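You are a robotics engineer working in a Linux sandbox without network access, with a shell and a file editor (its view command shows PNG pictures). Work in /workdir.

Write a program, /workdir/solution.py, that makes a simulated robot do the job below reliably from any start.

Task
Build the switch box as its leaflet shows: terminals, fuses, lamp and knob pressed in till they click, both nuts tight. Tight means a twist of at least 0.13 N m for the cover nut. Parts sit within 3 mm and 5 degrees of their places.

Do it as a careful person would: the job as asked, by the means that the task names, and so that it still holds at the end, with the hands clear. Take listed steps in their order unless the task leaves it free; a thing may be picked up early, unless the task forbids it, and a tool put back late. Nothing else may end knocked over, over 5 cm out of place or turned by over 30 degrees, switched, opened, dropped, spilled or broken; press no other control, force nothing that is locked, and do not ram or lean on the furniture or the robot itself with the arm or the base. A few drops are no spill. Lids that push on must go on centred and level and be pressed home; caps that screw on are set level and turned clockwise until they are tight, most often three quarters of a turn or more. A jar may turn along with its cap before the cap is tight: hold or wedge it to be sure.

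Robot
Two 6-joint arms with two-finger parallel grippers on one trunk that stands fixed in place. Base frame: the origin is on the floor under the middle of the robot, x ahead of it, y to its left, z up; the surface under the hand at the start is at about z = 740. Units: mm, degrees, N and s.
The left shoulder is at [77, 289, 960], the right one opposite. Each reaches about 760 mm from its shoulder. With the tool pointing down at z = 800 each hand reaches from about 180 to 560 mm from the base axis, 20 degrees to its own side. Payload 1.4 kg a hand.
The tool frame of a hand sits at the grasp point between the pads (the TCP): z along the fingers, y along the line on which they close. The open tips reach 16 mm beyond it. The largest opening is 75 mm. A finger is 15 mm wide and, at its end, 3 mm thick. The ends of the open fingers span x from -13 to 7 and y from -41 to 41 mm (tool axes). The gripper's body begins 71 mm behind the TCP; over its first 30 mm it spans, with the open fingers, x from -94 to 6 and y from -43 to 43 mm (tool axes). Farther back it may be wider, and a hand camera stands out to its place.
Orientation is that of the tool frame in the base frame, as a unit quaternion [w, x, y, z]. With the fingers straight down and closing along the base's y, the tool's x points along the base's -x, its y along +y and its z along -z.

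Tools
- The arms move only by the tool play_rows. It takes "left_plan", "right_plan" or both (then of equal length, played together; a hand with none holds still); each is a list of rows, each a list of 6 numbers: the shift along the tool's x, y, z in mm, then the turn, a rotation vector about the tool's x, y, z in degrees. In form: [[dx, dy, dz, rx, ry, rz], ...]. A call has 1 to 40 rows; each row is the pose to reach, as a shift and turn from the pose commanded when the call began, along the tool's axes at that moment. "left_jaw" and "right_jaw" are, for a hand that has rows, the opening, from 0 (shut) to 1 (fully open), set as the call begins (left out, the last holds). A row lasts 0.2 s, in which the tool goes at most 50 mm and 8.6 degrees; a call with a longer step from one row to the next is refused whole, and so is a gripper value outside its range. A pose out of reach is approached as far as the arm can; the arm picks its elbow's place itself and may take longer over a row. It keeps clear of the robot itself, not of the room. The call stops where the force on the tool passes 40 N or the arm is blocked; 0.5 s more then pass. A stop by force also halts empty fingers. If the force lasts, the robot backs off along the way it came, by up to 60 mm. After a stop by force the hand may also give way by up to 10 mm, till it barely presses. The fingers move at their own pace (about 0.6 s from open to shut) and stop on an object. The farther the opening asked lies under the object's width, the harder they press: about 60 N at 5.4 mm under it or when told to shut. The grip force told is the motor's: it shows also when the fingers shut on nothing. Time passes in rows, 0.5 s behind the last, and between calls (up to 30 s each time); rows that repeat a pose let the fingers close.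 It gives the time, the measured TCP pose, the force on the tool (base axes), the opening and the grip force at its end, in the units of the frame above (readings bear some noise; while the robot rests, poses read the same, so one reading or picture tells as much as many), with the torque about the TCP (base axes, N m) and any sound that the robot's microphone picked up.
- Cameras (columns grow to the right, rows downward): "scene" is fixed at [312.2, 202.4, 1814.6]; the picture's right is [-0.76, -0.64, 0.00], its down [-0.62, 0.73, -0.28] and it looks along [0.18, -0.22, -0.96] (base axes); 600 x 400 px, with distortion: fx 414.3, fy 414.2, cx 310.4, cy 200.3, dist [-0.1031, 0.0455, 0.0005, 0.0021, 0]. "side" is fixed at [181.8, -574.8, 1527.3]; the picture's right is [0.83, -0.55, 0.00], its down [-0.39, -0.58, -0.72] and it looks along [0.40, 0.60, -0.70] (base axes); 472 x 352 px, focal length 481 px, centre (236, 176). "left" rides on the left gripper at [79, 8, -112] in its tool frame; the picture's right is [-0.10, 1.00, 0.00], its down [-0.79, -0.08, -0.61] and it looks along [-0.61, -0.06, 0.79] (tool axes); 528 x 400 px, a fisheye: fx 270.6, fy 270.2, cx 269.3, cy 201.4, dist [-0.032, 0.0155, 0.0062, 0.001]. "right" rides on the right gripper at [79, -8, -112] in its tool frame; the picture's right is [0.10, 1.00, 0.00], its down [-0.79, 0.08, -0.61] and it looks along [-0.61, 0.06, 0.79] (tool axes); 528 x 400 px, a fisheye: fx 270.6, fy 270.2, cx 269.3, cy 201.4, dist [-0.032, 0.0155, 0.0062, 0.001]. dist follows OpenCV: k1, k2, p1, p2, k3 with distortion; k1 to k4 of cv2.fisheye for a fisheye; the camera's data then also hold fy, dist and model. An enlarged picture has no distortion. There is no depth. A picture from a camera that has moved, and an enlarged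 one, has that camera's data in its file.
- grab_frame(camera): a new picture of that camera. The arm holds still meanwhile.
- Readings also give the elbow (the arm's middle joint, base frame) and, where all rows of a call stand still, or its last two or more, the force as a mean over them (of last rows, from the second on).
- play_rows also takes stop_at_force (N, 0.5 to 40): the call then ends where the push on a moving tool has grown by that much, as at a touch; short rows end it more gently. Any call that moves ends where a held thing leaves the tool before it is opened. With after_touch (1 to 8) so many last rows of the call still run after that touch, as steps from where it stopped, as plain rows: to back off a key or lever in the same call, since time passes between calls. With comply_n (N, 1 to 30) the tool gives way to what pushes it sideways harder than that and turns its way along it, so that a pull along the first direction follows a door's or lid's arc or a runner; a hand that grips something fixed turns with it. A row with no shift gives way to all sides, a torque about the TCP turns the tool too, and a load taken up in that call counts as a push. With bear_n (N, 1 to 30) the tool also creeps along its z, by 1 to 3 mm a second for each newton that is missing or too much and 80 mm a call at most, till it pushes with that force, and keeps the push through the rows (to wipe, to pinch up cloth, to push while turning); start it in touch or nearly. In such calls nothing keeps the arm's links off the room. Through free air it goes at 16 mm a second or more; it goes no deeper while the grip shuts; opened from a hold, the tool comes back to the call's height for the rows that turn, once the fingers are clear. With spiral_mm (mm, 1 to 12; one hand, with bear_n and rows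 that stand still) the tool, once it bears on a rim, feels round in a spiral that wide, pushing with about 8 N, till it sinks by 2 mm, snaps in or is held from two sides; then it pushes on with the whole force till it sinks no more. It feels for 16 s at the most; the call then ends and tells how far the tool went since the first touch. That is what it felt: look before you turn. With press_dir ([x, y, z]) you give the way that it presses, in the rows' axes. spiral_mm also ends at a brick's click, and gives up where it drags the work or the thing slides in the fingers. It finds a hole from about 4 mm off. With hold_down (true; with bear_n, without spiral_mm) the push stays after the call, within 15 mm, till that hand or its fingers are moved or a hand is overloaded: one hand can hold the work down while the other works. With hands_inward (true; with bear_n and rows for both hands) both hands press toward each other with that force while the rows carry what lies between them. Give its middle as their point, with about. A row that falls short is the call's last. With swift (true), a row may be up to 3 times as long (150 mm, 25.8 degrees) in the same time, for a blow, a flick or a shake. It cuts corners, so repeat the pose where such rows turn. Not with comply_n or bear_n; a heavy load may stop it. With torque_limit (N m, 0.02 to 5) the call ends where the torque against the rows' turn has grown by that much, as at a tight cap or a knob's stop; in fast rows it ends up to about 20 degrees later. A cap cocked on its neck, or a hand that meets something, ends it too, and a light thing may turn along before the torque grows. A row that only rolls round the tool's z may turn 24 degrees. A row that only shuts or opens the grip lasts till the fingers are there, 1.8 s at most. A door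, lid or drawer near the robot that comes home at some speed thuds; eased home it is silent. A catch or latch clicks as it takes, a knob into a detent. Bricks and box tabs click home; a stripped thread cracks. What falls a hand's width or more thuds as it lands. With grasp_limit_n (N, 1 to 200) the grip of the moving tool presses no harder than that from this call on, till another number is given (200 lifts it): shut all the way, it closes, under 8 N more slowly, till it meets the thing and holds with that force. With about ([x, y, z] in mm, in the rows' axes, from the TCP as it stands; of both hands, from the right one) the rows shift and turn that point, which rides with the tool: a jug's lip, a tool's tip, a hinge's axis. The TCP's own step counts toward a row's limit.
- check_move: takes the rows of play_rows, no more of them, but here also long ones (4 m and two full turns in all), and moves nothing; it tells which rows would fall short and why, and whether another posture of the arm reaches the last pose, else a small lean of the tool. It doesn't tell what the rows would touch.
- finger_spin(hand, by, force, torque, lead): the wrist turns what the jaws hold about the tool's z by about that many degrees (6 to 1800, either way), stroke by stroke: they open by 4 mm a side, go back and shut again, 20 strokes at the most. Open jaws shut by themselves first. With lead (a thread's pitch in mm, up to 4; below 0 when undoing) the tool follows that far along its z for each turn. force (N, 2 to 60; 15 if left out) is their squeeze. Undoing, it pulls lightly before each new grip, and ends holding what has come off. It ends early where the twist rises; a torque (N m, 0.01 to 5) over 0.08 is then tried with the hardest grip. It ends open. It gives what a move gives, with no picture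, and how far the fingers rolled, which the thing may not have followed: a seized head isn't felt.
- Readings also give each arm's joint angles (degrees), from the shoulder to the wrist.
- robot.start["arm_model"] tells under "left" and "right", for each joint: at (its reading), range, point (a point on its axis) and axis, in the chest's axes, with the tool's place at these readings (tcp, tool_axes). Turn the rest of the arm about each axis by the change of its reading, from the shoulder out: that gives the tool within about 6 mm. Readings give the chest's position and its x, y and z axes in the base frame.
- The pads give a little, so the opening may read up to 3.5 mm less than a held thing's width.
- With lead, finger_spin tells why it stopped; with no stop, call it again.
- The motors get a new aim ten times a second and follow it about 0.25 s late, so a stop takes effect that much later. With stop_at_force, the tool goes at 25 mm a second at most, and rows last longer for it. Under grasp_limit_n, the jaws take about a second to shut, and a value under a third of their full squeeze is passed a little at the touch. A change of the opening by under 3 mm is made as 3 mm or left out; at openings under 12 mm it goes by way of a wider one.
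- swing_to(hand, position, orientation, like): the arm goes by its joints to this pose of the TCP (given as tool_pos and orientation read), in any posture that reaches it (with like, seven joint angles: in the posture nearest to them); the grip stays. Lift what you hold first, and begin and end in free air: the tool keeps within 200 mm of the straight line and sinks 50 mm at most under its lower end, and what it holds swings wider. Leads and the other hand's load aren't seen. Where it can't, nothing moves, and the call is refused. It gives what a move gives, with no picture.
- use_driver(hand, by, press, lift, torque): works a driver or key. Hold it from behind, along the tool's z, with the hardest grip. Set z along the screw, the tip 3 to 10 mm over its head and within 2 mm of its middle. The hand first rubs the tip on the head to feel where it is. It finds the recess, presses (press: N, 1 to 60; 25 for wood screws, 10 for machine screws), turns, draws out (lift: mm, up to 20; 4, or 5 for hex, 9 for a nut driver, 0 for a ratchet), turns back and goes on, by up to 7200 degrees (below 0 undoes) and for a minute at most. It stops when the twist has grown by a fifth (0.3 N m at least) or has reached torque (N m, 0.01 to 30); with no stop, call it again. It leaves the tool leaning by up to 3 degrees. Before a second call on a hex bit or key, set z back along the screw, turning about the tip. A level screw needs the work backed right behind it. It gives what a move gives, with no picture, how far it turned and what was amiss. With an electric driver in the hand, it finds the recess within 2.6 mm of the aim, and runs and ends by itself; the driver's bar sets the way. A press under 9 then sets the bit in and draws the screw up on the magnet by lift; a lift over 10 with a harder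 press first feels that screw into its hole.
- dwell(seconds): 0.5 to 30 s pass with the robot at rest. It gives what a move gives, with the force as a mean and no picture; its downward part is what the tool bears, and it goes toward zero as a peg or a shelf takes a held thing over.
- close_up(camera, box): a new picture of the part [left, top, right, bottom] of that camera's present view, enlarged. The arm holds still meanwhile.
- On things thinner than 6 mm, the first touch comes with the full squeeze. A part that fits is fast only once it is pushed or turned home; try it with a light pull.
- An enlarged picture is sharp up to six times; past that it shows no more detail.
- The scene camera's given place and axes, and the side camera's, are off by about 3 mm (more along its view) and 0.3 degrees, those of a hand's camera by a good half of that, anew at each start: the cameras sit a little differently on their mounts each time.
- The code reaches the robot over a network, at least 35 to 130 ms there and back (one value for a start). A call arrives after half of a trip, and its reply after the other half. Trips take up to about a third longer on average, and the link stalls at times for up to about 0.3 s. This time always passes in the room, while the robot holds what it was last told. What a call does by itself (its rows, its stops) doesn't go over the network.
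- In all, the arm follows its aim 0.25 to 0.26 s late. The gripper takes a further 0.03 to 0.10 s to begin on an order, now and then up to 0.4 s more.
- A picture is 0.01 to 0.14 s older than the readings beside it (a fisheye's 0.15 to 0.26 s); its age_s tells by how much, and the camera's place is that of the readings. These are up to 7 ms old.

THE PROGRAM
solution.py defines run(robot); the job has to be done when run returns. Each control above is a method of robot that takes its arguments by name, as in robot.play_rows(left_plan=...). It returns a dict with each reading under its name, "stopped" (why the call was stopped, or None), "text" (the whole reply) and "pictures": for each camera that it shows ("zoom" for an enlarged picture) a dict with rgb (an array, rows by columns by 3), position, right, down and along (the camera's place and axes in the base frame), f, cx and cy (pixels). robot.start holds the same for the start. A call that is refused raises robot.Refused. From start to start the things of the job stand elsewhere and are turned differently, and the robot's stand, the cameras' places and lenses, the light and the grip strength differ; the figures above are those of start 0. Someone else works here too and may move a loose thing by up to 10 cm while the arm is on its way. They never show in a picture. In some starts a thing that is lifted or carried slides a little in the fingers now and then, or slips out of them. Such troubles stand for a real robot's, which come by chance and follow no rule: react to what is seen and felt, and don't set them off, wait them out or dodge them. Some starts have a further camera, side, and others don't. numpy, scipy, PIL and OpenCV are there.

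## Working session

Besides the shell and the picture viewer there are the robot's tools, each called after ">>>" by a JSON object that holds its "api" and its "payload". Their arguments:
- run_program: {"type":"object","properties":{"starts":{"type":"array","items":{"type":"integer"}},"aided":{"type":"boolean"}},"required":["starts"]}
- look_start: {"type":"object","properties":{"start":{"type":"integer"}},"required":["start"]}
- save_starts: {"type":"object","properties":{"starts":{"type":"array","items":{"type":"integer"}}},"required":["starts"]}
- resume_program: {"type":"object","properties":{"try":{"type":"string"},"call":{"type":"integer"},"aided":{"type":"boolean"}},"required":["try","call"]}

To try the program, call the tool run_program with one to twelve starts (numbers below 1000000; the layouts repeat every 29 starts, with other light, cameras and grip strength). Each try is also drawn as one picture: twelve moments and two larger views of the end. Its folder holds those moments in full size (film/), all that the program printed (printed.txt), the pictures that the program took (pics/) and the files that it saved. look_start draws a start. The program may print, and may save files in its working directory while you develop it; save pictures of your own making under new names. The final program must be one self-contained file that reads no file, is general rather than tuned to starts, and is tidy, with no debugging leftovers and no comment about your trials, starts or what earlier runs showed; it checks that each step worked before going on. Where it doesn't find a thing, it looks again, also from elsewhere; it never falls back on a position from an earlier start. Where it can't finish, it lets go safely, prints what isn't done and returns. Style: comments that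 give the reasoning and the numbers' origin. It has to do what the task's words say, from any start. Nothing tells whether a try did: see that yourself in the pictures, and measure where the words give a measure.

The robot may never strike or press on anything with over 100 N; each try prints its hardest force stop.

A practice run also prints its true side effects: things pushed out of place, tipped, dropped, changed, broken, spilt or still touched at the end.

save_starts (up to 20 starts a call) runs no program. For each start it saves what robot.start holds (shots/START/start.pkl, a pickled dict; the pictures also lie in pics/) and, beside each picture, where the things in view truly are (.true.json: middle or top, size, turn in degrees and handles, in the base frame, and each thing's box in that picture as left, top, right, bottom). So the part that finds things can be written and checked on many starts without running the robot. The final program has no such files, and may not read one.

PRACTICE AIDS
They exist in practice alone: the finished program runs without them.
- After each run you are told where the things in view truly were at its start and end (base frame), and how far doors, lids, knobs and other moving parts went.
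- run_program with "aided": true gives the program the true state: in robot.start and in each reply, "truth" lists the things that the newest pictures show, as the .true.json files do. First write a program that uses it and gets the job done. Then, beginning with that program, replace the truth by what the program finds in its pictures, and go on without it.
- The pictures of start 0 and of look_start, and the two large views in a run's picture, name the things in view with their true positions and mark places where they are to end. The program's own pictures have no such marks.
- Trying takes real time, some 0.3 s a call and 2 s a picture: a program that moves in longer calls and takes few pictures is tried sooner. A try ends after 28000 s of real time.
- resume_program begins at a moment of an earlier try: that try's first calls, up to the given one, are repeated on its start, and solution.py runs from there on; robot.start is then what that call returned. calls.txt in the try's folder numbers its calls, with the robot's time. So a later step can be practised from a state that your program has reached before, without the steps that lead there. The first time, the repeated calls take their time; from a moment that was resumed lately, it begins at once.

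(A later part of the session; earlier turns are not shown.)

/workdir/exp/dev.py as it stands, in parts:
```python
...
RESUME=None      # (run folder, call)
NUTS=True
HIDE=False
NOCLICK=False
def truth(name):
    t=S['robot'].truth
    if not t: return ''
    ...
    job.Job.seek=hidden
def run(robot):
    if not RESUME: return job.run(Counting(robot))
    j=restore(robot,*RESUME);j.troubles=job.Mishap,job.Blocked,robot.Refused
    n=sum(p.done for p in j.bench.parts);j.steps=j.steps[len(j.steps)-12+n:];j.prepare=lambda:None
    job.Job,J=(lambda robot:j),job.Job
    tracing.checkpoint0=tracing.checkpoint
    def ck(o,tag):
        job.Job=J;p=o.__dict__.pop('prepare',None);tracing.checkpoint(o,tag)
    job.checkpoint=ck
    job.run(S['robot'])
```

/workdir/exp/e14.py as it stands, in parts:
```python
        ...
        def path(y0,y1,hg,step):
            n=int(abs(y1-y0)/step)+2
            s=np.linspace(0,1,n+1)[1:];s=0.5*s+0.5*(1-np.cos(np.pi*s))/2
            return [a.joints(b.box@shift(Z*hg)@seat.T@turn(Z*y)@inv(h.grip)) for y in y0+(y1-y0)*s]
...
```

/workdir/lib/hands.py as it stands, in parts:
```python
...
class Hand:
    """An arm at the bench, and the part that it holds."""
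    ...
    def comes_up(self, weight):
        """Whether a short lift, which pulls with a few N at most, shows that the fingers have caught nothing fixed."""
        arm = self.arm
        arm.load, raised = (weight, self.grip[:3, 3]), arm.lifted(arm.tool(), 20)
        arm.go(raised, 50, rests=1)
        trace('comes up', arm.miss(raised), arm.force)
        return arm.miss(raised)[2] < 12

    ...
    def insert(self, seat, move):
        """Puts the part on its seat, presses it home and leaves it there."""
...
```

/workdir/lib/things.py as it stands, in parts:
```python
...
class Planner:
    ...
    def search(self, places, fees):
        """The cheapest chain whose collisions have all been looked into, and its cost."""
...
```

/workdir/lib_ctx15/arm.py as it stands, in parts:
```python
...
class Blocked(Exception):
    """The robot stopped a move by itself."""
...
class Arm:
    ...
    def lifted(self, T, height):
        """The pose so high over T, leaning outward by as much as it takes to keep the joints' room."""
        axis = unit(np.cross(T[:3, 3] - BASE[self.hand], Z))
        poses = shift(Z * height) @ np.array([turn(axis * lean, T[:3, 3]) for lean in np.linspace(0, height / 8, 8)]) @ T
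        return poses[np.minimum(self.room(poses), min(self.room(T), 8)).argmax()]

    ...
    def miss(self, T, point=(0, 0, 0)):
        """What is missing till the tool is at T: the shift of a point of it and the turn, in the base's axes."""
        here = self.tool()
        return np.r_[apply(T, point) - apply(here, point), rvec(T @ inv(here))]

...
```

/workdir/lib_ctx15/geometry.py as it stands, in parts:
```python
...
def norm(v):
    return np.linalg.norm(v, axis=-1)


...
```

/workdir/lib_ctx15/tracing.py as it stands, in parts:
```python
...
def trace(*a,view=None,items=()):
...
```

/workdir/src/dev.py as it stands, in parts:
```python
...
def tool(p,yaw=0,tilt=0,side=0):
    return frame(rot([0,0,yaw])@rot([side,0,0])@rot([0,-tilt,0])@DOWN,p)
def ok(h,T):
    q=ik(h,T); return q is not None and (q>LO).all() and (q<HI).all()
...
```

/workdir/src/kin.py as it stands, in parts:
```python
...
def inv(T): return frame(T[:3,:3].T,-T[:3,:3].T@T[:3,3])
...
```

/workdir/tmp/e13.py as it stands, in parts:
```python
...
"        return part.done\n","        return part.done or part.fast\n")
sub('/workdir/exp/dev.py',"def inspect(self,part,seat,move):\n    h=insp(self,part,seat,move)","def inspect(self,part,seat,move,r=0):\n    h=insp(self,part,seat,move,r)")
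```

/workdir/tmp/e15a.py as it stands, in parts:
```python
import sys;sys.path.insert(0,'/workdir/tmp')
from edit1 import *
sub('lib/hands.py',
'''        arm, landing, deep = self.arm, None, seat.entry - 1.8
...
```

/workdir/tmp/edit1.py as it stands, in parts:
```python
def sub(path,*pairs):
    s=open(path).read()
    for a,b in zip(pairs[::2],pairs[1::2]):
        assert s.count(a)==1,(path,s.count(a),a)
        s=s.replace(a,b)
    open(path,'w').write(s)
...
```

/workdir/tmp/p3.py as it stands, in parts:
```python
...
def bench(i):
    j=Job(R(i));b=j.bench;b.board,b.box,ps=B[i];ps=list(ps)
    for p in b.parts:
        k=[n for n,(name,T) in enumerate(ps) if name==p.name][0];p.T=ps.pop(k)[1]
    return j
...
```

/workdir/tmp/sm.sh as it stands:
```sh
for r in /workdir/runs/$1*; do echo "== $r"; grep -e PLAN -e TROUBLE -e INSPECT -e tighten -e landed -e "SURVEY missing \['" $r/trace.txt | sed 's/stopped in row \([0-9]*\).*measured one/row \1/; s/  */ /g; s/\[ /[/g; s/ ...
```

```bash
cd /workdir; grep -h "comes up" runs/046*/trace.txt | sed 's/.*comes up \[//' | awk '{print $3}' | sort -n | awk '{a[NR]=$1} END{print NR, a[1], a[int(NR/2)], a[NR-3],a[NR-2],a[NR-1],a[NR]}'; for r in runs/046*; do echo == $r; grep -B12 TROUBLE $r/trace.txt | grep -e refit -e TROUBLE -e PLAN -e "at grasp" -e settle | sed 's/  */ /g; s/\[ /[/g' | cut -c1-200;  grep -e "survey board" -e "SURVEY" $r/trace.txt; done
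```

```text
124 -2.12 1.5 6.73 6.94 7.02 7.24
== runs/046_start144
[116 290s] refit blue terminal 184 0.00 0.01 [392.49 -30.55 759.03] [-0.11 -0.3 0.02] [-89.14 156.38 -0. ] [-36.15 -35.49 -36.65 -34.39 -30.47 -31.69 -31.78 -30.91] #25
[116 290s] TROUBLE blue terminal the blue terminal is not where it was 
[30 19s] survey board [522.63  18.98 752.  ] [-0.    0.   -0.24] 
[30 64s] SURVEY missing []  #1
[140 311s] survey board [522.64  18.97 752.  ] [-0.    0.   -0.24] 
[140 329s] SURVEY missing []  #26
== runs/046_start149
[26 16s] survey board [516.88  69.94 752.  ] [ 0.01  0.   -0.04] 
[26 71s] SURVEY missing []  #1
== runs/046_start152
[292 784s] settle 1 [0.02 0.59 0.22 0.16 -0.01 0.09] 
[293 786s] settle 0 [-0.15 -0.06 -2.6 0.15 0.22 -0. ] 
[294 789s] settle 1 [-0.65 0.34 -2.7 0.27 0.35 -0.03] 
[295 791s] settle 2 [-1.4 0.83 -2.15 0.38 0.53 -0.03] 
[295 791s] at grasp [-3.87 2.34 -4.31 0.96 1.33 -0.07] 
[295 791s] TROUBLE cable grommet the fingers meet something at the cable grommet 
[489 1457s] refit cover nut 129 0.59 1.90 [526.77 48.67 804.71] [0.34 0.2 0.71] [-0.09 0.24 0. ] [21.64 21.65 21.64 21.65 -20.46 18.09 18.15 17.79] #108
[489 1458s] PLAN cover nut 1.14 ['r w21 d4.0 CD15>CD15 (0.0,0.0)'] 
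[493 1468s] refit cover nut 135 0.08 5.11 [352.65 -179.64 748.17] [3.06 8.32 0.67] [-0.01 0.01 0. ] [-26.59 -22.02 -24.71 -20.49 -27.88 -24.85 -23.74 -26.57] #109
[493 1468s] TROUBLE cover nut the cover nut is not where it was 
[18 12s] survey board [526.17 -28.6  752.  ] [ 0.    0.   -0.12] 
[18 62s] SURVEY missing []  #1
[310 807s] survey board [526.25 -28.59 752.  ] [ 0.   -0.   -0.12] 
[310 825s] SURVEY missing []  #65
[506 1477s] survey board [526.25 -28.64 752.  ] [ 0.   -0.   -0.13] 
[506 1478s] SURVEY missing []  #110
== runs/046_start162
[22 15s] survey board [524.62  22.71 752.  ] [-0.    0.    0.06] 
[22 68s] SURVEY missing []  #1
== runs/046_start169
[508 1451s] settle 0 [-0.09 0.07 -0.14 -0.12 0.14 -0.01] 
[515 1470s] refit cover nut 164 0.14 0.40 [482. -220.07 762.45] [-1.85 1.67 -0.13] [-179.99 0.86 -0. ] [-22.33 -22.42 -20.72 -19.18 -20.31 -19.72 -16.47 -17.26] #113
[515 1470s] TROUBLE cover nut the cover nut is not where it was 
[16 10s] survey board [513.8  -31.48 752.  ] [-0.   -0.   -0.15] 
[16 51s] SURVEY missing []  #1
[527 1478s] survey board [513.79 -31.56 752.  ] [-0.   -0.   -0.15] 
[527 1479s] SURVEY missing []  #114
== runs/046_start172
[161 403s] refit grey terminal 251 0.79 0.52 [644.4 -84.27 758.58] [-0.22 -0.52 -0.42] [-0.43 -0.17 -0.19] [78.31 78.31 78.04 74.7 7.76 7.53 16.26 15.84] #34
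[164 419s] TROUBLE grey terminal the grey terminal had to be shoved into the open 
[29 19s] survey board [518.77  66.64 752.01] [-0.  -0.   0.3] 
[29 62s] SURVEY missing []  #1
[186 435s] survey board [518.77  66.65 752.01] [-0.  -0.   0.3] 
[186 455s] SURVEY missing []  #35
```

```bash
cd /workdir; python3 - <<'E'
import re,glob,numpy as np
out=[]
for f in sorted(glob.glob('/workdir/runs/046*/trace.txt')):
    L=open(f).read().splitlines()
    for i,l in enumerate(L):
        m=re.search(r'refit (\w+ \w+)',l)
        if m: name=m.group(1)
        if 'comes up' in l:
            a=re.findall(r'\[([^\]]*)\]',l);out.append((float(a[1].split()[2]),f.split('/')[-2],name,a[0],a[1],a[2],[x for x in L[i-2:i] if 'play' in x][0][-130:]))
for o in sorted(out)[-14:]: print(re.sub(' +',' ',str(o)))
E
bash tmp/sm.sh 046_start152 170 | sed -n 14,30p
```

```text
(5.75, '046_start172', 'fuse carrier', '299 766s', ' 2.22 0.64 5.75 0.18 -0.52 0.03', ' 0.7 0.8 -2.2', '[299 766s] play r 4 [12.65 61.74 55.79 41.17 10.11 23. ] [-0.1 -1.71 -1.12 0.83 -0.53 -0.24] [ 0.7 0.8 -2.2] 41.60 ')
(5.89, '046_start144', 'fuse carrier', '237 611s', ' 1.55 0.22 5.89 0.11 -0.6 -0. ', ' 1. 0. -1.8', '[237 611s] play r 4 [ 11.71 61.92 54.23 45.33 -5.8 -10.5 ] [ 0.2 -1.88 -0.58 0.32 0.19 0.26] [ 1. 0. -1.8] 41.00 ')
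(5.93, '046_start162', 'cover panel', '388 1007s', ' 4.12 -0.4 5.93 -0.1 -0.96 0.09', '-0.9 -0.2 -3.7', '[388 1007s] play l 5 [-6. 56.48 61.89 35.39 2.4 8.6 ] [-0.3 -2.67 -1.88 -0.35 0.71 -0.38] [-0.9 -0.2 -3.7] 59.70 ')
(5.98, '046_start162', 'grey terminal', '178 471s', ' 1.69 -0.02 5.98 -0.01 -0.68 -0. ', '-1.5 -0.1 -2. ', '[178 471s] play r 5 [-1.5 60.7 58.1 38.7 21. 42.1] [ 0.26 -2.08 -0.65 0.32 -0.64 -0. ] [-1.5 -0.1 -2. ] 39.00 ')
(6.06, '046_start169', 'fuse carrier', '205 514s', ' 2.99 -0.34 6.06 -0.11 -0.82 -0.07', '-0.7 -0.2 -2.8', '[205 514s] play r 4 [ 4.75 45.63 81.89 30.37 -2.42 -6.5 ] [ 0.17 -1.88 -0.89 0.41 0.34 -0.43] [-0.7 -0.2 -2.8] 17.20 ')
(6.13, '046_start162', 'cover nut', '414 1064s', ' 2.73 -1.87 6.13 -0.65 -0.8 0.07', '-0.9 1.3 -2.5', '414 1064s] play l 5 [-55.4 58.26 61.99 30.71 11.6 26. ] [ 0.06 -2.23 -0.69 -0.02 -0.29 0.35] [-0.9 1.3 -2.5] 20.70 ')
(6.15, '046_start152', 'cover panel', '375 973s', ' 2.01 -0.18 6.15 -0.12 -0.65 0.03', '-1.3 0.3 -5.5', '[375 973s] play l 5 [-12.35 51.48 75.41 18.32 7.02 8.1 ] [-0.31 -2.79 -1.58 -0.74 0.46 0.35] [-1.3 0.3 -5.5] 59.60 ')
(6.17, '046_start152', 'fuse carrier', '237 636s', ' 2.81 0.15 6.17 0.04 -0.8 0. ', '-0.9 -0.6 -1.4', '[237 636s] play r 4 [ 2.78 58.37 62.46 36.88 9.19 20.8 ] [ 0.04 -2.06 -0.98 0.31 0.45 0.03] [-0.9 -0.6 -1.4] 17.10 ')
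(6.24, '046_start144', 'cover panel', '390 1007s', ' 2.8 -0.52 6.24 -0.15 -0.95 -0.03', '-1.1 0.7 -4.2', '[390 1007s] play l 4 [-5.02 57.03 63.54 32.43 -0. 2. ] [ 0.1 -2.92 -1.11 -0.81 -0.07 0.55] [-1.1 0.7 -4.2] 59.50 ')
(6.41, '046_start144', 'grey terminal', '192 492s', ' 1.74 0.21 6.41 0.09 -0.68 0. ', '-0.7 -0.4 -1.7', '[192 492s] play r 4 [ 8.41 60.79 63.58 25.58 31.5 44.7 ] [ 0.24 -2.02 -0.63 0.29 -0.45 -0.07] [-0.7 -0.4 -1.7] 39.30 ')
(6.73, '046_start169', 'fuse carrier', '188 470s', ' 2.66 0.34 6.73 0.24 -0.59 -0.01', '-2.5 0.5 -2.4', '[188 470s] play r 4 [-3.94 64.39 58.73 38.33 51.72 69.09] [ 0.22 -1.75 -1.19 0.58 -0.28 0.24] [-2.5 0.5 -2.4] 41.10 ')
(6.94, '046_start169', 'cover panel', '384 925s', ' 2.47 -0.54 6.94 -0.18 -0.81 -0.1 ', ' 0.5 0.4 -4.3', '[384 925s] play l 5 [-12.92 53.9 71.62 21.71 8.89 10. ] [ 0.02 -2.94 -1.4 -0.66 -0.03 -0.07] [ 0.5 0.4 -4.3] 59.80 ')
(7.02, '046_start169', 'grey terminal', '141 345s', ' 3.1 -0.1 7.02 -0.11 -0.92 -0.12', '-0.7 -0.2 -2.9', '[141 345s] play r 4 [ 8.61 50.99 81.82 14.62 -34.4 -46.4 ] [-0.19 -1.89 -0.81 0.31 0.29 -0.45] [-0.7 -0.2 -2.9] 39.00 ')
(7.24, '046_start172', 'fluted knob', '694 2084s', ' 1.5 -1.77 7.24 -0.53 -0.4 -0.01', ' 0.9 -1.5 -2.4', '694 2084s] play l 5 [-53.49 58.38 62.31 24.62 -4.6 -7.6 ] [-0.1 -2.05 -0.93 0.48 -0.22 0.16] [ 0.9 -1.5 -2.4] 26.50 ')
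230 PLAN fuse carrier 4.11 ['r w18 d4.0 CD25>CD25 (0.0,0.0)@-110,-210,9', 'r w42 d4.0 BD35>CD55 (0.0,0.3)@36,-175,16', 'r w42 d1.5 CD25>CD25 (0.0,0.1)'] 
277 landed [0. 0. 0.] [-0.17 -0.41 -7.97 0.79 0.59 -0.21]
286 INSPECT fuse carrier [0.12 0.12 -0.62 -0.08 -0.05 -0.03] 0.93 
286 PLAN cable grommet 6.78 ['l w13 d1.5 CD40>CD40 (5.5,0.1)'] 
295 TROUBLE cable grommet the fingers meet something at the cable grommet 
310 PLAN cable grommet 7.03 ['r w13 d1.5 CD40>CD40 (5.7,0.1)'] 
328 landed [0. 0. 0.] [0.14 0.38 -21.22 -0.14 0.14 0.29]
338 landed [0.5 0. 0. ] [0.14 0.59 -17.71 0.31 -0.21 0.56]
345 INSPECT cable grommet [-0.02 0.25 -0.65 -0.2 0.1 0.15] 0.89 
345 PLAN cable grommet 1.03 ['r w13 d10.0 CD15>CD15 (0.0,0.0)'] 
360 landed [0. 0. 0.] [1.02 0.38 -16.68 0.19 -0.23 0.28]
367 INSPECT cable grommet [-0.08 0.05 -0.16 -0.19 0.17 -0.3 ] 0.90 
367 PLAN cover panel 1.13 ['l w60 d10.0 CD35>CD35 (0.0,0.1)'] 
387 landed [0. 0. 0.] [1.11 -0.4 -12.05 -0.62 -0.18 0.07]
394 INSPECT cover panel [-0.48 0.12 -0.78 0.09 0.11 -0.36] 0.95 
394 PLAN cover nut 1.43 ['l w21 d1.5 CD30>CD30 (0.0,0.2)'] 
410 landed [0. 0. 0.] [0.73 -0.43 -13.45 0.47 -0.5 0.4 ]
```

```bash
cd /workdir; grep -h TROUBLE runs/0[34]*/trace.txt | sed 's/.*TROUBLE //; s/^[a-z]* [a-z]* //; s/\(green\|blue\|grey\) terminal/terminal/; s/stopped in row [0-9]*//' | cut -c1-90 | sort | uniq -c | sort -rn | head -40; ls -d runs/0[34]* | wc -l; grep -l -i -e "left the" -e "leaves" -e slip runs/*/calls.txt runs/*/printed.txt runs/*/trace.txt 2>/dev/null | head
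```

```text
     19 no terminal is to be seen 
     12 the cover nut is not where it was 
     11 the box is not to be seen 
     10  (left hand): the arm was blocked (hand on something outside); the commanded pose is now t
      8 the terminal had to be shoved into the open 
      8 the fingers meet something at the terminal 
      7 the fluted knob does not go in 
      5 the terminal is not where it was 
      4  (left hand): the held thing left the tool; the commanded pose is now the measured one 
      3 the fingers miss the nut 
      3 the fingers meet something at the cable grommet 
      3 the cable grommet is not where it was 
      2 the terminal is not on its seat 
      2 the terminal does not sit in the fingers as it should 
      2 the fuse carrier has slid too far in the fingers 
      2 the cover nut does not go in 
      2  (left hand): the force on the tool passed its limit at 40 N (the readings are from after 
      1 the terminal has slid too far in the fingers 
      1 the terminal does not go in 
      1 the right hand does not find the box 
      1 the left hand does not find the box 
      1 the fuse carrier is not where it was 
      1 the fuse carrier does not sit in the fingers as it should 
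      1 the fluted knob has slid too far in the fingers 
      1 the fingers miss the fuse carrier 
      1 the fingers meet something at the pilot lamp 
      1 the cable grommet had to be shoved into the open 
      1 the cable grommet does not go in 
      1  (right hand): the torque grew by the amount asked; the commanded pose is now the measured
      1  (right hand): the force on the tool passed its limit at 40 N (the readings are from after
      1  (left hand): the arm was blocked; the commanded pose is now the measured one 
49
runs/027_start38/printed.txt
runs/035_start68/printed.txt
runs/037_start53/printed.txt
runs/027_start38/trace.txt
runs/035_start68/trace.txt
runs/037_start53/trace.txt
```

```bash
cd /workdir; python3 - <<'E'
import re,glob,numpy as np
out=[]
for f in sorted(glob.glob('/workdir/runs/04[3456]*/trace.txt')):
    for l in open(f):
        m=re.search(r'\] grip (\w+ \w+) ([\d.]+) (\d+) ([\d.]+) ([\d.]+) \[([^\]]*)\] #(\d+)',l)
        if m:
            v=np.array(m.group(6).split(),float)
            if np.linalg.norm(v[:3])>2.5 or abs(v[4])>5: out.append((f.split('/')[-2],m.group(1),m.group(7),m.group(3),m.group(4),v))
for o in out: print(*o)
E
```

```text
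(no output)
```

```bash
cd /workdir; for r in 027_start38 035_start68 037_start53; do echo == $r; grep -B7 "TROUBLE.*left the tool" runs/$r/trace.txt | sed 's/  */ /g; s/\[ /[/g' | cut -c1-190; done; grep -h "\] grip" runs/046_start144/trace.txt | head -3
```

```text
== 027_start38
[294 836s] lead [nan -1.94 -0.68 0.09 nan nan] 0.00 
[295 844s] play r 32 [8.24 31.33 95.28 45.27 1.22 58.1 ] [4.14 -5.35 9.89 -2.32 -1.05 22.23] [5.1 0.2 -1.3] 40.00 
[296 847s] play r 10 [12.13 27.39 104.62 43.53 0.91 79.89] [0.25 -1.41 0.55 -0.57 -0.74 0.43] [3.9 0.1 0.2] 40.00 
[296 847s] lead [0.25 -1.41 0.55 -0.57 nan 0.43] 0.00 
[297 848s] grip grey terminal 40.00 170 0.22 3.80 [0.52 0.67 0.5 0.44 -0.93 -1.32] #51
[297 848s] TROUBLE grey terminal the grey terminal does not sit in the fingers as it should 
[298 850s] play r 32 [12.12 27.38 104.62 43.53 0.91 79.89] [-24.32 37.25 -61.18 14.18 2.22 -154.28] [3.6 0.1 -1. ] 0.00 stopped in row 1 (right hand): the held thing left the tool; the comma
[298 850s] TROUBLE grey terminal stopped in row 1 (right hand): the held thing left the tool; the commanded pose is now the measured one 
== 035_start68
[776 2207s] play l 15 [-23.55 34.97 114.1 -23.2 -22.29 -14.5 ] [0.01 2.8 0.4 5.3 0.34 0.2 ] [-3.1 1.6 5.5] 20.80 
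[776 2207s] lead [0.01 0.95 -0.92 0.31 -0.64 0.21] -5 
[776 2207s] stroke 8 4.22 [2.31 -2.21 6.44 -0.77 -0.53 0.2 ] [-0.06 -0.04 0.06] [-3.1 1.6 5.5] 20.80 13.60 
[777 2214s] play l 12 [-44.37 51.78 74.72 35.03 55.52 74.89] [-0.09 1.35 -1.03 -0.77 0.57 -0.01] [-4.6 5. 0.5] 30.80 
[777 2214s] lead [-0.09 1.35 -1.03 -0.77 0.57 -0.01] 0 
[777 2214s] back [1.31 -0.73 1.26 -0.78 -1.05 -0.26] [2.28 -5. -0.07] 
[778 2221s] play l 15 [-26.4 33.18 117.47 -25.31 -12.7 -5.9 ] [2.86 4.62 -2.98 7.37 -9.25 -8.41] [0.5 1.7 4.2] 0.00 stopped in row 13 (left hand): the held thing left the tool; the commanded
[778 2221s] TROUBLE cover nut stopped in row 13 (left hand): the held thing left the tool; the commanded pose is now the measured one 
--
[813 2283s] play l 3 [-44.29 52.87 73.48 36.59 53.91 75.7 ] [0.17 1.54 0.91 -0.84 0.07 0.29] [0.3 -0.1 2.8] 30.00 
[813 2283s] settle 1 [4.2 1.51 4.38 -0.05 -0.96 0.11] 
[814 2287s] play l 3 [-44.29 53.01 73.5 36.1 53.9 75.7 ] [0.1 1.59 0.89 -0.46 0.23 -0.26] [-0.9 -0.1 2.5] 30.00 
[814 2287s] settle 2 [3.57 2.12 4.68 0.04 -0.87 0.11] 
[815 2290s] play l 3 [-44.3 53.01 73.78 35.38 54.4 75.7 ] [0.11 1.75 0.63 0.14 -0.09 -0.27] [-0.4 -1.7 2.7] 30.00 
[815 2290s] settle 3 [2.8 2.02 4.66 0.04 -0.66 0.1 ] 
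[816 2304s] play l 15 [-23.13 35.04 113.89 -21.8 -21.42 -13.3 ] [-0.41 3.36 -0.2 3.7 0.42 -0.08] [-1.9 0.9 2.9] 0.00 stopped in row 15 (left hand): the held thing left the tool; the commande
[816 2304s] TROUBLE cover nut stopped in row 15 (left hand): the held thing left the tool; the commanded pose is now the measured one 
--
[859 2412s] play l 12 [-43.94 54.29 70.1 39. 55.72 77.4 ] [0.14 1.45 -1.38 -0.6 0.86 -0.17] [-3.6 4.1 1. ] 30.50 
[859 2412s] lead [0.14 1.45 -1.38 -0.6 0.86 -0.17] 0 
[859 2412s] back [3.34 -3.37 1.74 -0.52 -1.12 -0.19] [2.89 -2.31 0.65] 
[859 2413s] settle 0 [1.48 -1.5 0.87 -0.17 -0.37 -0.02] 
[860 2413s] play l 3 [-43.92 54.21 69.93 38.12 55.7 77.4 ] [0.12 -0. -0.03 -0.72 0.82 -0.12] [-0.1 -0.4 0.3] 30.50 
[860 2413s] settle 1 [0.14 -0.2 0.04 0.06 -0.12 -0.02] 
[861 2421s] play l 15 [-29.93 34.09 116.3 -26.5 -6.91 -0.4 ] [5.93 4.85 -3.41 8.4 -13.23 -12.24] [0.2 -0.2 1.3] 0.00 stopped in row 11 (left hand): the held thing left the tool; the commande
[861 2421s] TROUBLE cover nut stopped in row 11 (left hand): the held thing left the tool; the commanded pose is now the measured one 
== 037_start53
[481 1552s] box [1.27 0.84 0. 0. -0. -0.85] 
[482 1555s] play l 10 [-39.52 54.25 63.51 47.99 44.28 68.7 ] [-0.25 1.7 0.01 0.01 0.99 0.3 ] [0.5 -0.5 1.1] 30.40 
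[482 1555s] lead [nan 1.7 0.01 0.01 nan nan] 0 
[482 1555s] settle 0 [0.24 0.94 -0.32 0.28 0.04 0.05] 
[483 1556s] play l 7 [-39.55 55.51 64.72 45.81 44.29 68.7 ] [-0.22 1.62 0.02 -0.09 0.97 0.32] [-0.9 0.7 1.1] 30.40 
[483 1556s] lead [nan nan nan -0.09 nan nan] 0 
[484 1568s] play l 18 [-20.64 43.18 90.91 15.91 -30.72 -41.6 ] [1.57 15. -24.43 29.71 -8.66 -26.22] [1.2 1.3 0.7] 0.00 stopped in row 14 (left hand): the held thing left the tool; the comman
[484 1568s] TROUBLE cover nut stopped in row 14 (left hand): the held thing left the tool; the commanded pose is now the measured one 
[64 149s] grip green terminal 39.00 120 0.82 0.23 [-1.05 -0.07  0.11 -0.21 -0.24  0.1 ]  #15
[81 192s] grip green terminal 39.10 188 0.86 0.15 [-0.04  0.08 -0.39  0.    0.18  0.31]  #17
[85 200s] grip green terminal 39.10 183 0.84 0.02 [ 0.01 -0.03  0.06  0.09  0.    0.08]  #20
```

```bash
cd /workdir; python3 - <<'E'
import re,glob,numpy as np
out=[];n=0
for f in sorted(glob.glob('/workdir/runs/04[3456]*/trace.txt')):
    k=0
    for l in open(f):
        if '] shut' in l: k=0
        m=re.search(r'\] grip (\w+ \w+) ([\d.]+) (\d+) ([\d.]+) ([\d.]+) \[([^\]]*)\] +#(\d+)',l)
        if m:
            v=np.array(m.group(6).split(),float);n+=1;k+=1
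            if np.linalg.norm(v[:3])>(2.5 if k==1 else 1.2) or abs(v[4])>(4 if k==1 else 2): out.append((f.split('/')[-2],m.group(1),'k',k,'#'+m.group(7),m.group(3),m.group(4),v))
print(n)
for o in out: print(*o)
E
```

```text
886
043_start116 green terminal k 1 #23 123 0.70 [-1.91 -0.14  2.45  0.43 -0.86  0.19]
043_start116 blue terminal k 1 #32 122 0.70 [-2.45 -0.31 -1.19  0.71 -0.43 -0.16]
043_start116 grey terminal k 1 #41 123 0.55 [-2.88  0.1   3.41 -0.05 -0.52 -0.09]
043_start116 fuse carrier k 1 #61 60 0.95 [-2.27  0.   -1.3   0.05  0.03 -0.5 ]
043_start116 fuse carrier k 2 #67 54 0.89 [-0.83  0.06  1.17  0.36 -0.19  0.08]
043_start118 grey terminal k 1 #35 122 0.79 [-1.06  0.05  4.15 -0.15 11.67 -0.23]
043_start118 grey terminal k 2 #63 117 0.72 [ -6.38  -0.2    5.02  -0.05 -16.13   0.12]
043_start119 grey terminal k 1 #31 123 0.51 [-2.76  0.11  3.32 -0.07 -0.16 -0.16]
043_start119 fuse carrier k 1 #49 59 0.82 [-1.64 -0.1  -2.4   0.05  0.62 -0.07]
043_start119 cover panel k 1 #78 330 0.91 [ 2.93  0.1   5.54 -0.06 -6.11  0.17]
043_start122 fuse carrier k 1 #54 57 0.79 [-1.61 -0.07 -2.24  0.23 -0.04  0.16]
043_start124 grey terminal k 1 #37 120 0.77 [-5.360e+00  0.000e+00  6.360e+00 -1.000e-02  1.219e+01 -1.000e-02]
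043_start124 grey terminal k 2 #38 90 0.64 [-0.78 -0.04  1.36 -0.07 -0.17 -0.09]
043_start124 fuse carrier k 2 #62 59 0.78 [-0.61  0.11  1.07 -0.26 -0.73  0.21]
043_start127 green terminal k 1 #15 123 0.69 [-2.03  0.12  2.99  0.12 -0.15 -0.  ]
043_start127 grey terminal k 2 #38 129 0.64 [-0.79  0.06  1.18 -0.1  -0.25 -0.04]
043_start128 green terminal k 1 #15 122 0.68 [-2.65  0.11  2.38 -0.01 -0.8  -0.18]
043_start128 grey terminal k 2 #42 68 0.69 [ 1.75 -0.24  2.54 -0.59 14.28  0.43]
043_start128 grey terminal k 3 #43 181 0.69 [ -1.3    0.21  -2.55   0.03 -12.91  -0.63]
043_start128 grey terminal k 5 #47 35 0.72 [ 2.91 -0.21  2.53 -0.12 28.25 -0.13]
044_start128 blue terminal k 1 #28 166 0.81 [-2.12 -0.02  2.01  0.09 -0.06 -0.06]
044_start134 fuse carrier k 1 #51 55 0.75 [-2.9  -0.13  0.11  0.29  0.09 -0.2 ]
044_start134 fuse carrier k 2 #54 42 0.80 [-0.8   0.07  1.37 -0.1  -0.3   0.2 ]
044_start134 fuse carrier k 1 #58 75 0.76 [-2.34 -0.52 -1.83  0.21 -0.23  0.92]
044_start134 pilot lamp k 1 #133 124 0.70 [-1.61 -0.08  2.11 -2.54  0.11  1.45]
044_start135 blue terminal k 1 #30 144 0.91 [-2.67 -0.   -0.52  0.29 -0.26  0.05]
045_start136 green terminal k 1 #17 145 0.90 [ 2.72 -0.09  0.22  0.51  0.14 -0.15]
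045_start136 green terminal k 1 #19 192 0.85 [ 2.33 -0.06 -1.77 -0.22  0.29 -0.43]
045_start136 fuse carrier k 1 #62 52 0.72 [-3.73  0.07  0.61 -0.28  0.21 -0.  ]
045_start136 cover panel k 1 #83 350 0.91 [-2.53  0.09 -2.25  0.05 -0.07  0.  ]
045_start139 fuse carrier k 1 #55 58 0.73 [-2.13 -0.05 -1.53  0.14 -0.21 -0.11]
045_start139 pilot lamp k 1 #129 126 0.75 [-1.63  0.08  4.2  -0.1  -0.96  0.05]
045_start141 fuse carrier k 1 #48 127 0.69 [-2.36 -0.04 -1.44  0.08  0.24 -0.32]
046_start149 fuse carrier k 1 #46 61 0.71 [ 0.17 -0.15 -2.73 -0.07 -0.04  0.2 ]
046_start152 green terminal k 1 #17 190 0.86 [ 0.76 -0.16 -2.39  0.    0.27  0.21]
046_start162 fuse carrier k 1 #62 57 0.78 [-2.31 -0.02 -1.14 -0.03  0.03  0.02]
046_start172 fuse carrier k 1 #57 62 0.89 [-3.45  0.19  1.08 -0.    0.51  0.67]
046_start172 pilot lamp k 1 #141 106 0.80 [-1.75  0.11  3.01  0.43  0.06 -0.21]
```

```bash
cd /workdir; python3 - <<'E'
import sys;sys.path.insert(0,'/workdir/tmp')
from edit1 import *
sub('lib/hands.py','arm.lifted(arm.tool(), 20)','arm.lifted(arm.tool(), 25)','arm.miss(raised)[2] < 12','arm.miss(raised)[2] < 15')
sub('exp/dev.py','NOCLICK=False\n','NOCLICK=False\nDROP=0\n',
'def run(robot):\n','''if DROP:
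    import arm as A
    play0=A.Arm.play;H=[];D=dict(n=0,rng=None)
    init0=hands.Hand.__init__
    def init(self,a,b): init0(self,a,b);H.append(self)
    hands.Hand.__init__=init
    def play(self,aims,opening=None,**o):
        h=[h for h in H if h.arm is self][0]
        if D['rng'] is None: D['rng']=np.random.default_rng(int(abs(self.robot.start['left_tool_pos'][0])*1000))
        if h.part and not h.part.seated and opening is None and self.opening>5 and h.part.kind is not hands.COVER and D['n']<6 and D['rng'].random()<DROP:
            k=D['rng'].integers(len(aims))+1;D['n']+=1
            play0(self,aims[:k]);play0(self,[self.aim],h.width+8);play0(self,[self.aim]*2,0)
            trace('DROPPED',h.part.name,(hands.inv(h.bench.box)@self.tool()@h.grip)[:3,3])
            raise A.Blocked('the held thing left the tool')
        play0(self,aims,opening,**o)
    A.Arm.play=play
def run(robot):
''')
E
rm -rf snap; cp -r lib snap; sed 's/^DROP=0/DROP=0.025/; s/^NUTS=True/NUTS=False/' exp/dev.py > solution.py; python3 -c "import solution"
```

```text
(no output)
```

>>> {"api": "run_program", "payload": {"starts": [145,146,148,150], "aided": true}}

```text
start 145: the program ran to its end; ended at 1884 s after 1025 calls; force stops 0; side effects: none; picture: runs/047_start145/film.png
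truly, at the start (base frame, mm): cable grommet middle [409.0, 169.0, 765.0], turned -68.0 degrees; cable grommet middle [422.0, -48.0, 765.0], turned 11.0 degrees; cover panel middle [606.0, 295.0, 776.0], turned -90.0 degrees; grey terminal middle [641.0, -250.0, 759.0], turned -116.0 degrees; blue terminal middle [438.0, -164.0, 759.0], turned 101.0 degrees; green terminal middle [379.0, -141.0, 759.0], turned 58.0 degrees; fuse carrier middle [516.0, -104.0, 761.0], turned 165.0 degrees; cover nut middle [464.0, 378.0, 759.0], turned -103.0 degrees; fuse carrier middle [520.0, -161.0, 761.0], turned -3.0 degrees; cover nut middle [327.0, -132.0, 747.0], turned 103.0 degrees; pilot lamp middle [556.0, -225.0, 768.0], turned 90.0 degrees; fluted knob middle [614.0, -142.0, 760.0], turned 142.0 degrees; switch box middle [521.0, 70.0, 781.0], turned -90.0 degrees; assembly board middle [521.0, 70.0, 752.0], turned -90.0 degrees
truly, at the end (base frame, mm): cable grommet middle [446.0, 215.0, 765.0], turned -67.0 degrees; cable grommet middle [422.0, -48.0, 765.0], turned 11.0 degrees; cover panel middle [606.0, 295.0, 776.0], turned -90.0 degrees; grey terminal middle [537.0, 120.0, 771.0], turned 89.0 degrees; blue terminal middle [536.0, 103.0, 771.0], turned -90.0 degrees; green terminal middle [536.0, 86.0, 771.0], turned 90.0 degrees; fuse carrier middle [536.0, 54.0, 774.0], turned -90.0 degrees; cover nut middle [464.0, 378.0, 759.0], turned -103.0 degrees; fuse carrier middle [537.0, 23.0, 782.0], turned -90.0 degrees; cover nut middle [327.0, -132.0, 747.0], turned 103.0 degrees; pilot lamp middle [556.0, -225.0, 768.0], turned 90.0 degrees; fluted knob middle [614.0, -142.0, 760.0], turned 142.0 degrees; ear defenders middle [100.0, -800.0, 1001.0],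 turned 170.0 degrees; safety goggles middle [-100.0, -700.0, 997.0], turned -170.0 degrees; top tool cabinet drawer middle [-100.0, -667.0, 872.0], slid to 0.0 (shut 0.0, open 375.0); folded work shirt middle [489.0, 596.0, 769.0], turned -89.0 degrees
truly, parts that move: top tool cabinet drawer slides from 0 (shut) to 375 (open) mm: 0 at the start, 0 to 0 on the way, 0 at the end
green terminal: the held thing left the tool
green terminal: the held thing left the tool
green terminal: the green terminal had to be shoved into the open
green terminal: the fingers meet something at the green terminal
blue terminal: stopped in row 8 (left hand): the held thing left the tool; the commanded pose is now the measured one
grey terminal: stopped in row 8 (right hand): the held thing left the tool; the commanded pose is now the measured one
fuse carrier: the held thing left the tool
fuse carrier: no fuse carrier is to be seen
fuse carrier: no fuse carrier is to be seen
fuse carrier: no fuse carrier is to be seen
fuse carrier: no fuse carrier is to be seen
fuse carrier: no fuse carrier is to be seen
fuse carrier: no fuse carrier is to be seen
fuse carrier: no fuse carrier is to be seen
fuse carrier: no fuse carrier is to be seen
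fuse carrier: no fuse carrier is to be seen
fuse carrier: no fuse carrier is to be seen
fuse carrier: no fuse carrier is to be seen
fuse carrier: no fuse carrier is to be seen
fuse carrier: no fuse carrier is to be seen
fuse carrier: no fuse carrier is to be seen
Not done: fuse carrier, cable grommet, cable grommet, cover panel, cover nut, cover nut, fluted knob, pilot lamp

start 146: the program ran to its end; ended at 853 s after 452 calls; force stops 0; side effects: none; picture: runs/047_start146/film.png
truly, at the start (base frame, mm): cable grommet middle [494.0, 218.0, 765.0], turned -111.0 degrees; cable grommet middle [487.0, -108.0, 765.0], turned 166.0 degrees; cover panel middle [606.0, 245.0, 776.0], turned -90.0 degrees; grey terminal middle [640.0, -177.0, 759.0], turned 62.0 degrees; blue terminal middle [546.0, -185.0, 759.0], turned 94.0 degrees; green terminal middle [422.0, -142.0, 759.0], turned -159.0 degrees; fuse carrier middle [585.0, -126.0, 761.0], turned 180.0 degrees; cover nut middle [463.0, 361.0, 750.0], turned 178.0 degrees; fuse carrier middle [556.0, -215.0, 768.0], turned -90.0 degrees; cover nut middle [332.0, -143.0, 747.0], turned 8.0 degrees; pilot lamp middle [556.0, -275.0, 768.0], turned 90.0 degrees; fluted knob middle [434.0, -205.0, 760.0], turned -173.0 degrees; switch box middle [521.0, 20.0, 781.0], turned -90.0 degrees; assembly board middle [521.0, 20.0, 752.0], turned -90.0 degrees; top tool cabinet drawer middle [-100.0, -717.0, 872.0], slid to 0.0 (shut 0.0, open 375.0)
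truly, at the end (base frame, mm): cable grommet middle [494.0, 218.0, 765.0], turned -111.0 degrees; cable grommet middle [487.0, -108.0, 765.0], turned 166.0 degrees; cover panel middle [606.0, 245.0, 776.0], turned -90.0 degrees; grey terminal middle [640.0, -177.0, 759.0], turned 62.0 degrees; blue terminal middle [546.0, -185.0, 759.0], turned 94.0 degrees; green terminal middle [514.0, 40.0, 771.0], turned 143.0 degrees; fuse carrier middle [585.0, -126.0, 761.0], turned 180.0 degrees; cover nut middle [463.0, 361.0, 750.0], turned 178.0 degrees; fuse carrier middle [556.0, -215.0, 768.0], turned -90.0 degrees; cover nut middle [332.0, -143.0, 747.0], turned 8.0 degrees; pilot lamp middle [556.0, -275.0, 768.0], turned 90.0 degrees; fluted knob middle [434.0, -205.0, 760.0], turned -173.0 degrees; ear defenders middle [100.0, -850.0, 1001.0], turned 170.0 degrees; safety goggles middle [-100.0, -750.0, 997.0], turned -170.0 degrees; folded work shirt middle [489.0, 546.0, 769.0], turned -89.0 degrees; top tool cabinet drawer middle [-100.0, -717.0, 872.0], slid to 0.0 (shut 0.0, open 375.0)
truly, parts that move: top tool cabinet drawer slides from 0 (shut) to 375 (open) mm: 0 at the start, 0 to 0 on the way, 0 at the end
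green terminal: the held thing left the tool
green terminal: the fingers do not get the green terminal
green terminal: the fingers do not get the green terminal
green terminal: the green terminal is not where it was
green terminal: the fingers meet something at the green terminal
green terminal: the fingers meet something at the green terminal
green terminal: the green terminal is not where it was
green terminal: the fingers meet something at the green terminal
green terminal: the fingers meet something at the green terminal
green terminal: the fingers do not get the green terminal
green terminal: the green terminal is not where it was
Not done: green terminal, blue terminal, grey terminal, fuse carrier, fuse carrier, cable grommet, cable grommet, cover panel, cover nut, cover nut, fluted knob, pilot lamp

start 148: the program ran to its end; ended at 817 s after 457 calls; force stops 0; side effects: none; picture: runs/047_start148/film.png
truly, at the start (base frame, mm): cable grommet middle [471.0, 172.0, 765.0], turned -2.0 degrees; cable grommet middle [565.0, -158.0, 765.0], turned -100.0 degrees; cover panel middle [606.0, 195.0, 776.0], turned -90.0 degrees; grey terminal middle [487.0, -350.0, 759.0], turned -125.0 degrees; blue terminal middle [354.0, -269.0, 756.0], turned -180.0 degrees; green terminal middle [366.0, -182.0, 759.0], turned 146.0 degrees; fuse carrier middle [610.0, -203.0, 761.0], turned 141.0 degrees; cover nut middle [432.0, 271.0, 759.0], turned 7.0 degrees; fuse carrier middle [556.0, -265.0, 768.0], turned -90.0 degrees; cover nut middle [468.0, -200.0, 759.0], turned 168.0 degrees; pilot lamp middle [556.0, -325.0, 768.0], turned 90.0 degrees; fluted knob middle [437.0, -247.0, 760.0], turned 0.0 degrees; switch box middle [521.0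, -30.0, 781.0], turned -90.0 degrees; assembly board middle [521.0, -30.0, 752.0], turned -90.0 degrees
truly, at the end (base frame, mm): cable grommet middle [490.0, 59.0, 781.0], turned -90.0 degrees; cable grommet middle [491.0, -120.0, 781.0], turned -90.0 degrees; cover panel middle [520.0, -31.0, 806.0], turned -90.0 degrees; grey terminal middle [536.0, 20.0, 771.0], turned -90.0 degrees; blue terminal middle [536.0, 3.0, 771.0], turned 90.0 degrees; green terminal middle [536.0, -14.0, 771.0], turned -89.0 degrees; fuse carrier middle [536.0, -46.0, 774.0], turned -90.0 degrees; cover nut middle [520.0, 46.0, 809.0], turned 72.0 degrees; fuse carrier middle [537.0, -76.0, 774.0], turned -90.0 degrees; cover nut middle [521.0, -106.0, 809.0], turned 115.0 degrees; pilot lamp middle [484.0, -71.0, 796.0], turned -19.0 degrees; fluted knob middle [484.0, 10.0, 804.0], turned 121.0 degrees; folded work shirt middle [490.0, 496.0, 769.0], turned -89.0 degrees; ear defenders middle [100.0, -900.0, 1001.0], turned 170.0 degrees; folded work shirt middle [507.0, 501.0, 749.0], turned -91.0 degrees; safety goggles middle [-100.0, -800.0, 997.0], turned -170.0 degrees
pilot lamp: the held thing left the tool
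The switch box is built.

start 150: the program ran to its end; ended at 908 s after 490 calls; force stops 0; side effects: none; picture: runs/047_start150/film.png
truly, at the start (base frame, mm): cable grommet middle [409.0, -7.0, 765.0], turned -76.0 degrees; cable grommet middle [440.0, 126.0, 765.0], turned 72.0 degrees; cover panel middle [606.0, 195.0, 776.0], turned -90.0 degrees; grey terminal middle [647.0, -292.0, 759.0], turned 33.0 degrees; blue terminal middle [421.0, -270.0, 766.0], turned -90.0 degrees; green terminal middle [448.0, -197.0, 759.0], turned 89.0 degrees; fuse carrier middle [559.0, -173.0, 761.0], turned -89.0 degrees; cover nut middle [407.0, 285.0, 759.0], turned -71.0 degrees; fuse carrier middle [556.0, -265.0, 768.0], turned -90.0 degrees; cover nut middle [343.0, -273.0, 747.0], turned -23.0 degrees; pilot lamp middle [556.0, -325.0, 768.0], turned 90.0 degrees; fluted knob middle [479.0, -266.0, 760.0], turned 68.0 degrees; switch box middle [521.0, -30.0, 781.0], turned -90.0 degrees; assembly board middle [521.0, -30.0, 752.0], turned -90.0 degrees
truly, at the end (base frame, mm): cable grommet middle [491.0, -119.0, 781.0], turned -90.0 degrees; cable grommet middle [490.0, 61.0, 781.0], turned 90.0 degrees; cover panel middle [521.0, -30.0, 806.0], turned -90.0 degrees; grey terminal middle [536.0, 20.0, 771.0], turned -89.0 degrees; blue terminal middle [537.0, 3.0, 771.0], turned -89.0 degrees; green terminal middle [537.0, -14.0, 771.0], turned -89.0 degrees; fuse carrier middle [536.0, -46.0, 774.0], turned -90.0 degrees; cover nut middle [520.0, 46.0, 809.0], turned 6.0 degrees; fuse carrier middle [536.0, -76.0, 774.0], turned -90.0 degrees; cover nut middle [521.0, -106.0, 809.0], turned -19.0 degrees; pilot lamp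 middle [485.0, -70.0, 796.0], turned -84.0 degrees; fluted knob middle [484.0, 10.0, 804.0], turned -37.0 degrees; folded work shirt middle [490.0, 496.0, 769.0], turned -89.0 degrees; ear defenders middle [100.0, -900.0, 1001.0], turned 170.0 degrees; folded work shirt middle [507.0, 501.0, 749.0], turned -91.0 degrees; safety goggles middle [-100.0, -800.0, 997.0], turned -170.0 degrees
fuse carrier: the held thing left the tool
The switch box is built.
```

```bash
cd /workdir
for r in runs/047*; do echo == $r; grep -e DROPPED -e TROUBLE -e "PLAN" -e "\] found " -e "refit" $r/trace.txt | sed 's/  */ /g; s/\[ /[/g' > /tmp/x.txt; grep -A9 DROPPED /tmp/x.txt | grep -v "\] found \(cover\|cable\|fluted\|pilot\)" | cut -c1-200 | head -50; done
```

```text
== runs/047_start145
[79 177s] DROPPED green terminal [-128.96 -30.8 14.85] 
[79 177s] TROUBLE green terminal the held thing left the tool 
[108 226s] found blue terminal 1.29 0.91 [438.02 -165.27 759. -0. 1. -0. ] [0.91] 
[108 226s] found green terminal 1.16 0.92 [388.87 38.8 759. 0. 1. -0. ] [0.92] 
[108 226s] found fuse carrier 1.00 0.84 [520.19 -162.42 761. 0. 1. -0. ] [0.71 0.84] 
--
[122 262s] DROPPED green terminal [-73.71 22.34 92.72] 
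[122 262s] TROUBLE green terminal the held thing left the tool 
[147 297s] found blue terminal 1.29 0.90 [438.04 -165.26 759.01 -0. 1. -0. ] [0.9] 
[147 297s] found green terminal 1.09 0.90 [365.22 84.3 766.01 0. -0. -1. ] [0.9] 
[147 297s] found fuse carrier 1.00 0.84 [520.17 -162.41 761.01 0. 1. -0. ] [0.71 0.84] 
--
[461 1057s] DROPPED fuse carrier [17.84 -46.58 79.63] 
[461 1057s] TROUBLE fuse carrier the held thing left the tool 
[504 1147s] TROUBLE fuse carrier no fuse carrier is to be seen 
== runs/047_start146
[81 168s] DROPPED green terminal [-9.97 -7.08 86.95] 
[81 168s] TROUBLE green terminal the held thing left the tool 
[107 202s] found fuse carrier 1.11 0.89 [559.53 -208.84 766. 0. -0. 1. ] [0.72 0.89] 
[107 202s] found blue terminal 1.24 0.81 [549.27 -178.15 759. -0. 1. -0. ] [0.81] 
[107 202s] found grey terminal 1.17 0.81 [643.6 -170.76 759. -0. 1. -0. ] [0.81] 
== runs/047_start148
[405 981s] DROPPED pilot lamp [32.92 -294.93 71.6 ] 
[405 981s] TROUBLE pilot lamp the held thing left the tool 
[428 999s] PLAN pilot lamp 1.10 ['r w18 d4.0 BD15>BD15 (0.0,0.0)'] 
[431 1004s] refit pilot lamp 158 0.68 0.64 [561.1 -323.22 768.76] [-0.39 1.89 0.76] [0.07 0.26 -0. ] [8.57 25.65 25.71 25.7 10.5 10.98 10.52 10.51] #101
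[456 1077s] refit pilot lamp 122 0.73 0.43 [488.92 -69.74 796.02] [0.11 -0.06 -0.78] [-0.12 0.27 -0. ] [23.03 23.03 23.04 23.04 -16.63 18.2 18.19 18.2 ] #107
== runs/047_start150
[244 586s] DROPPED fuse carrier [18.18 -44.08 42.37] 
[244 586s] TROUBLE fuse carrier the held thing left the tool 
[265 635s] found fuse carrier 1.06 0.84 [556.3 -267.78 766. 0. -0. 1. ] [0.84] 
[265 636s] PLAN fuse carrier 1.46 ['r w42 d1.5 CD20>CD20 (0.2,0.1)'] 
```

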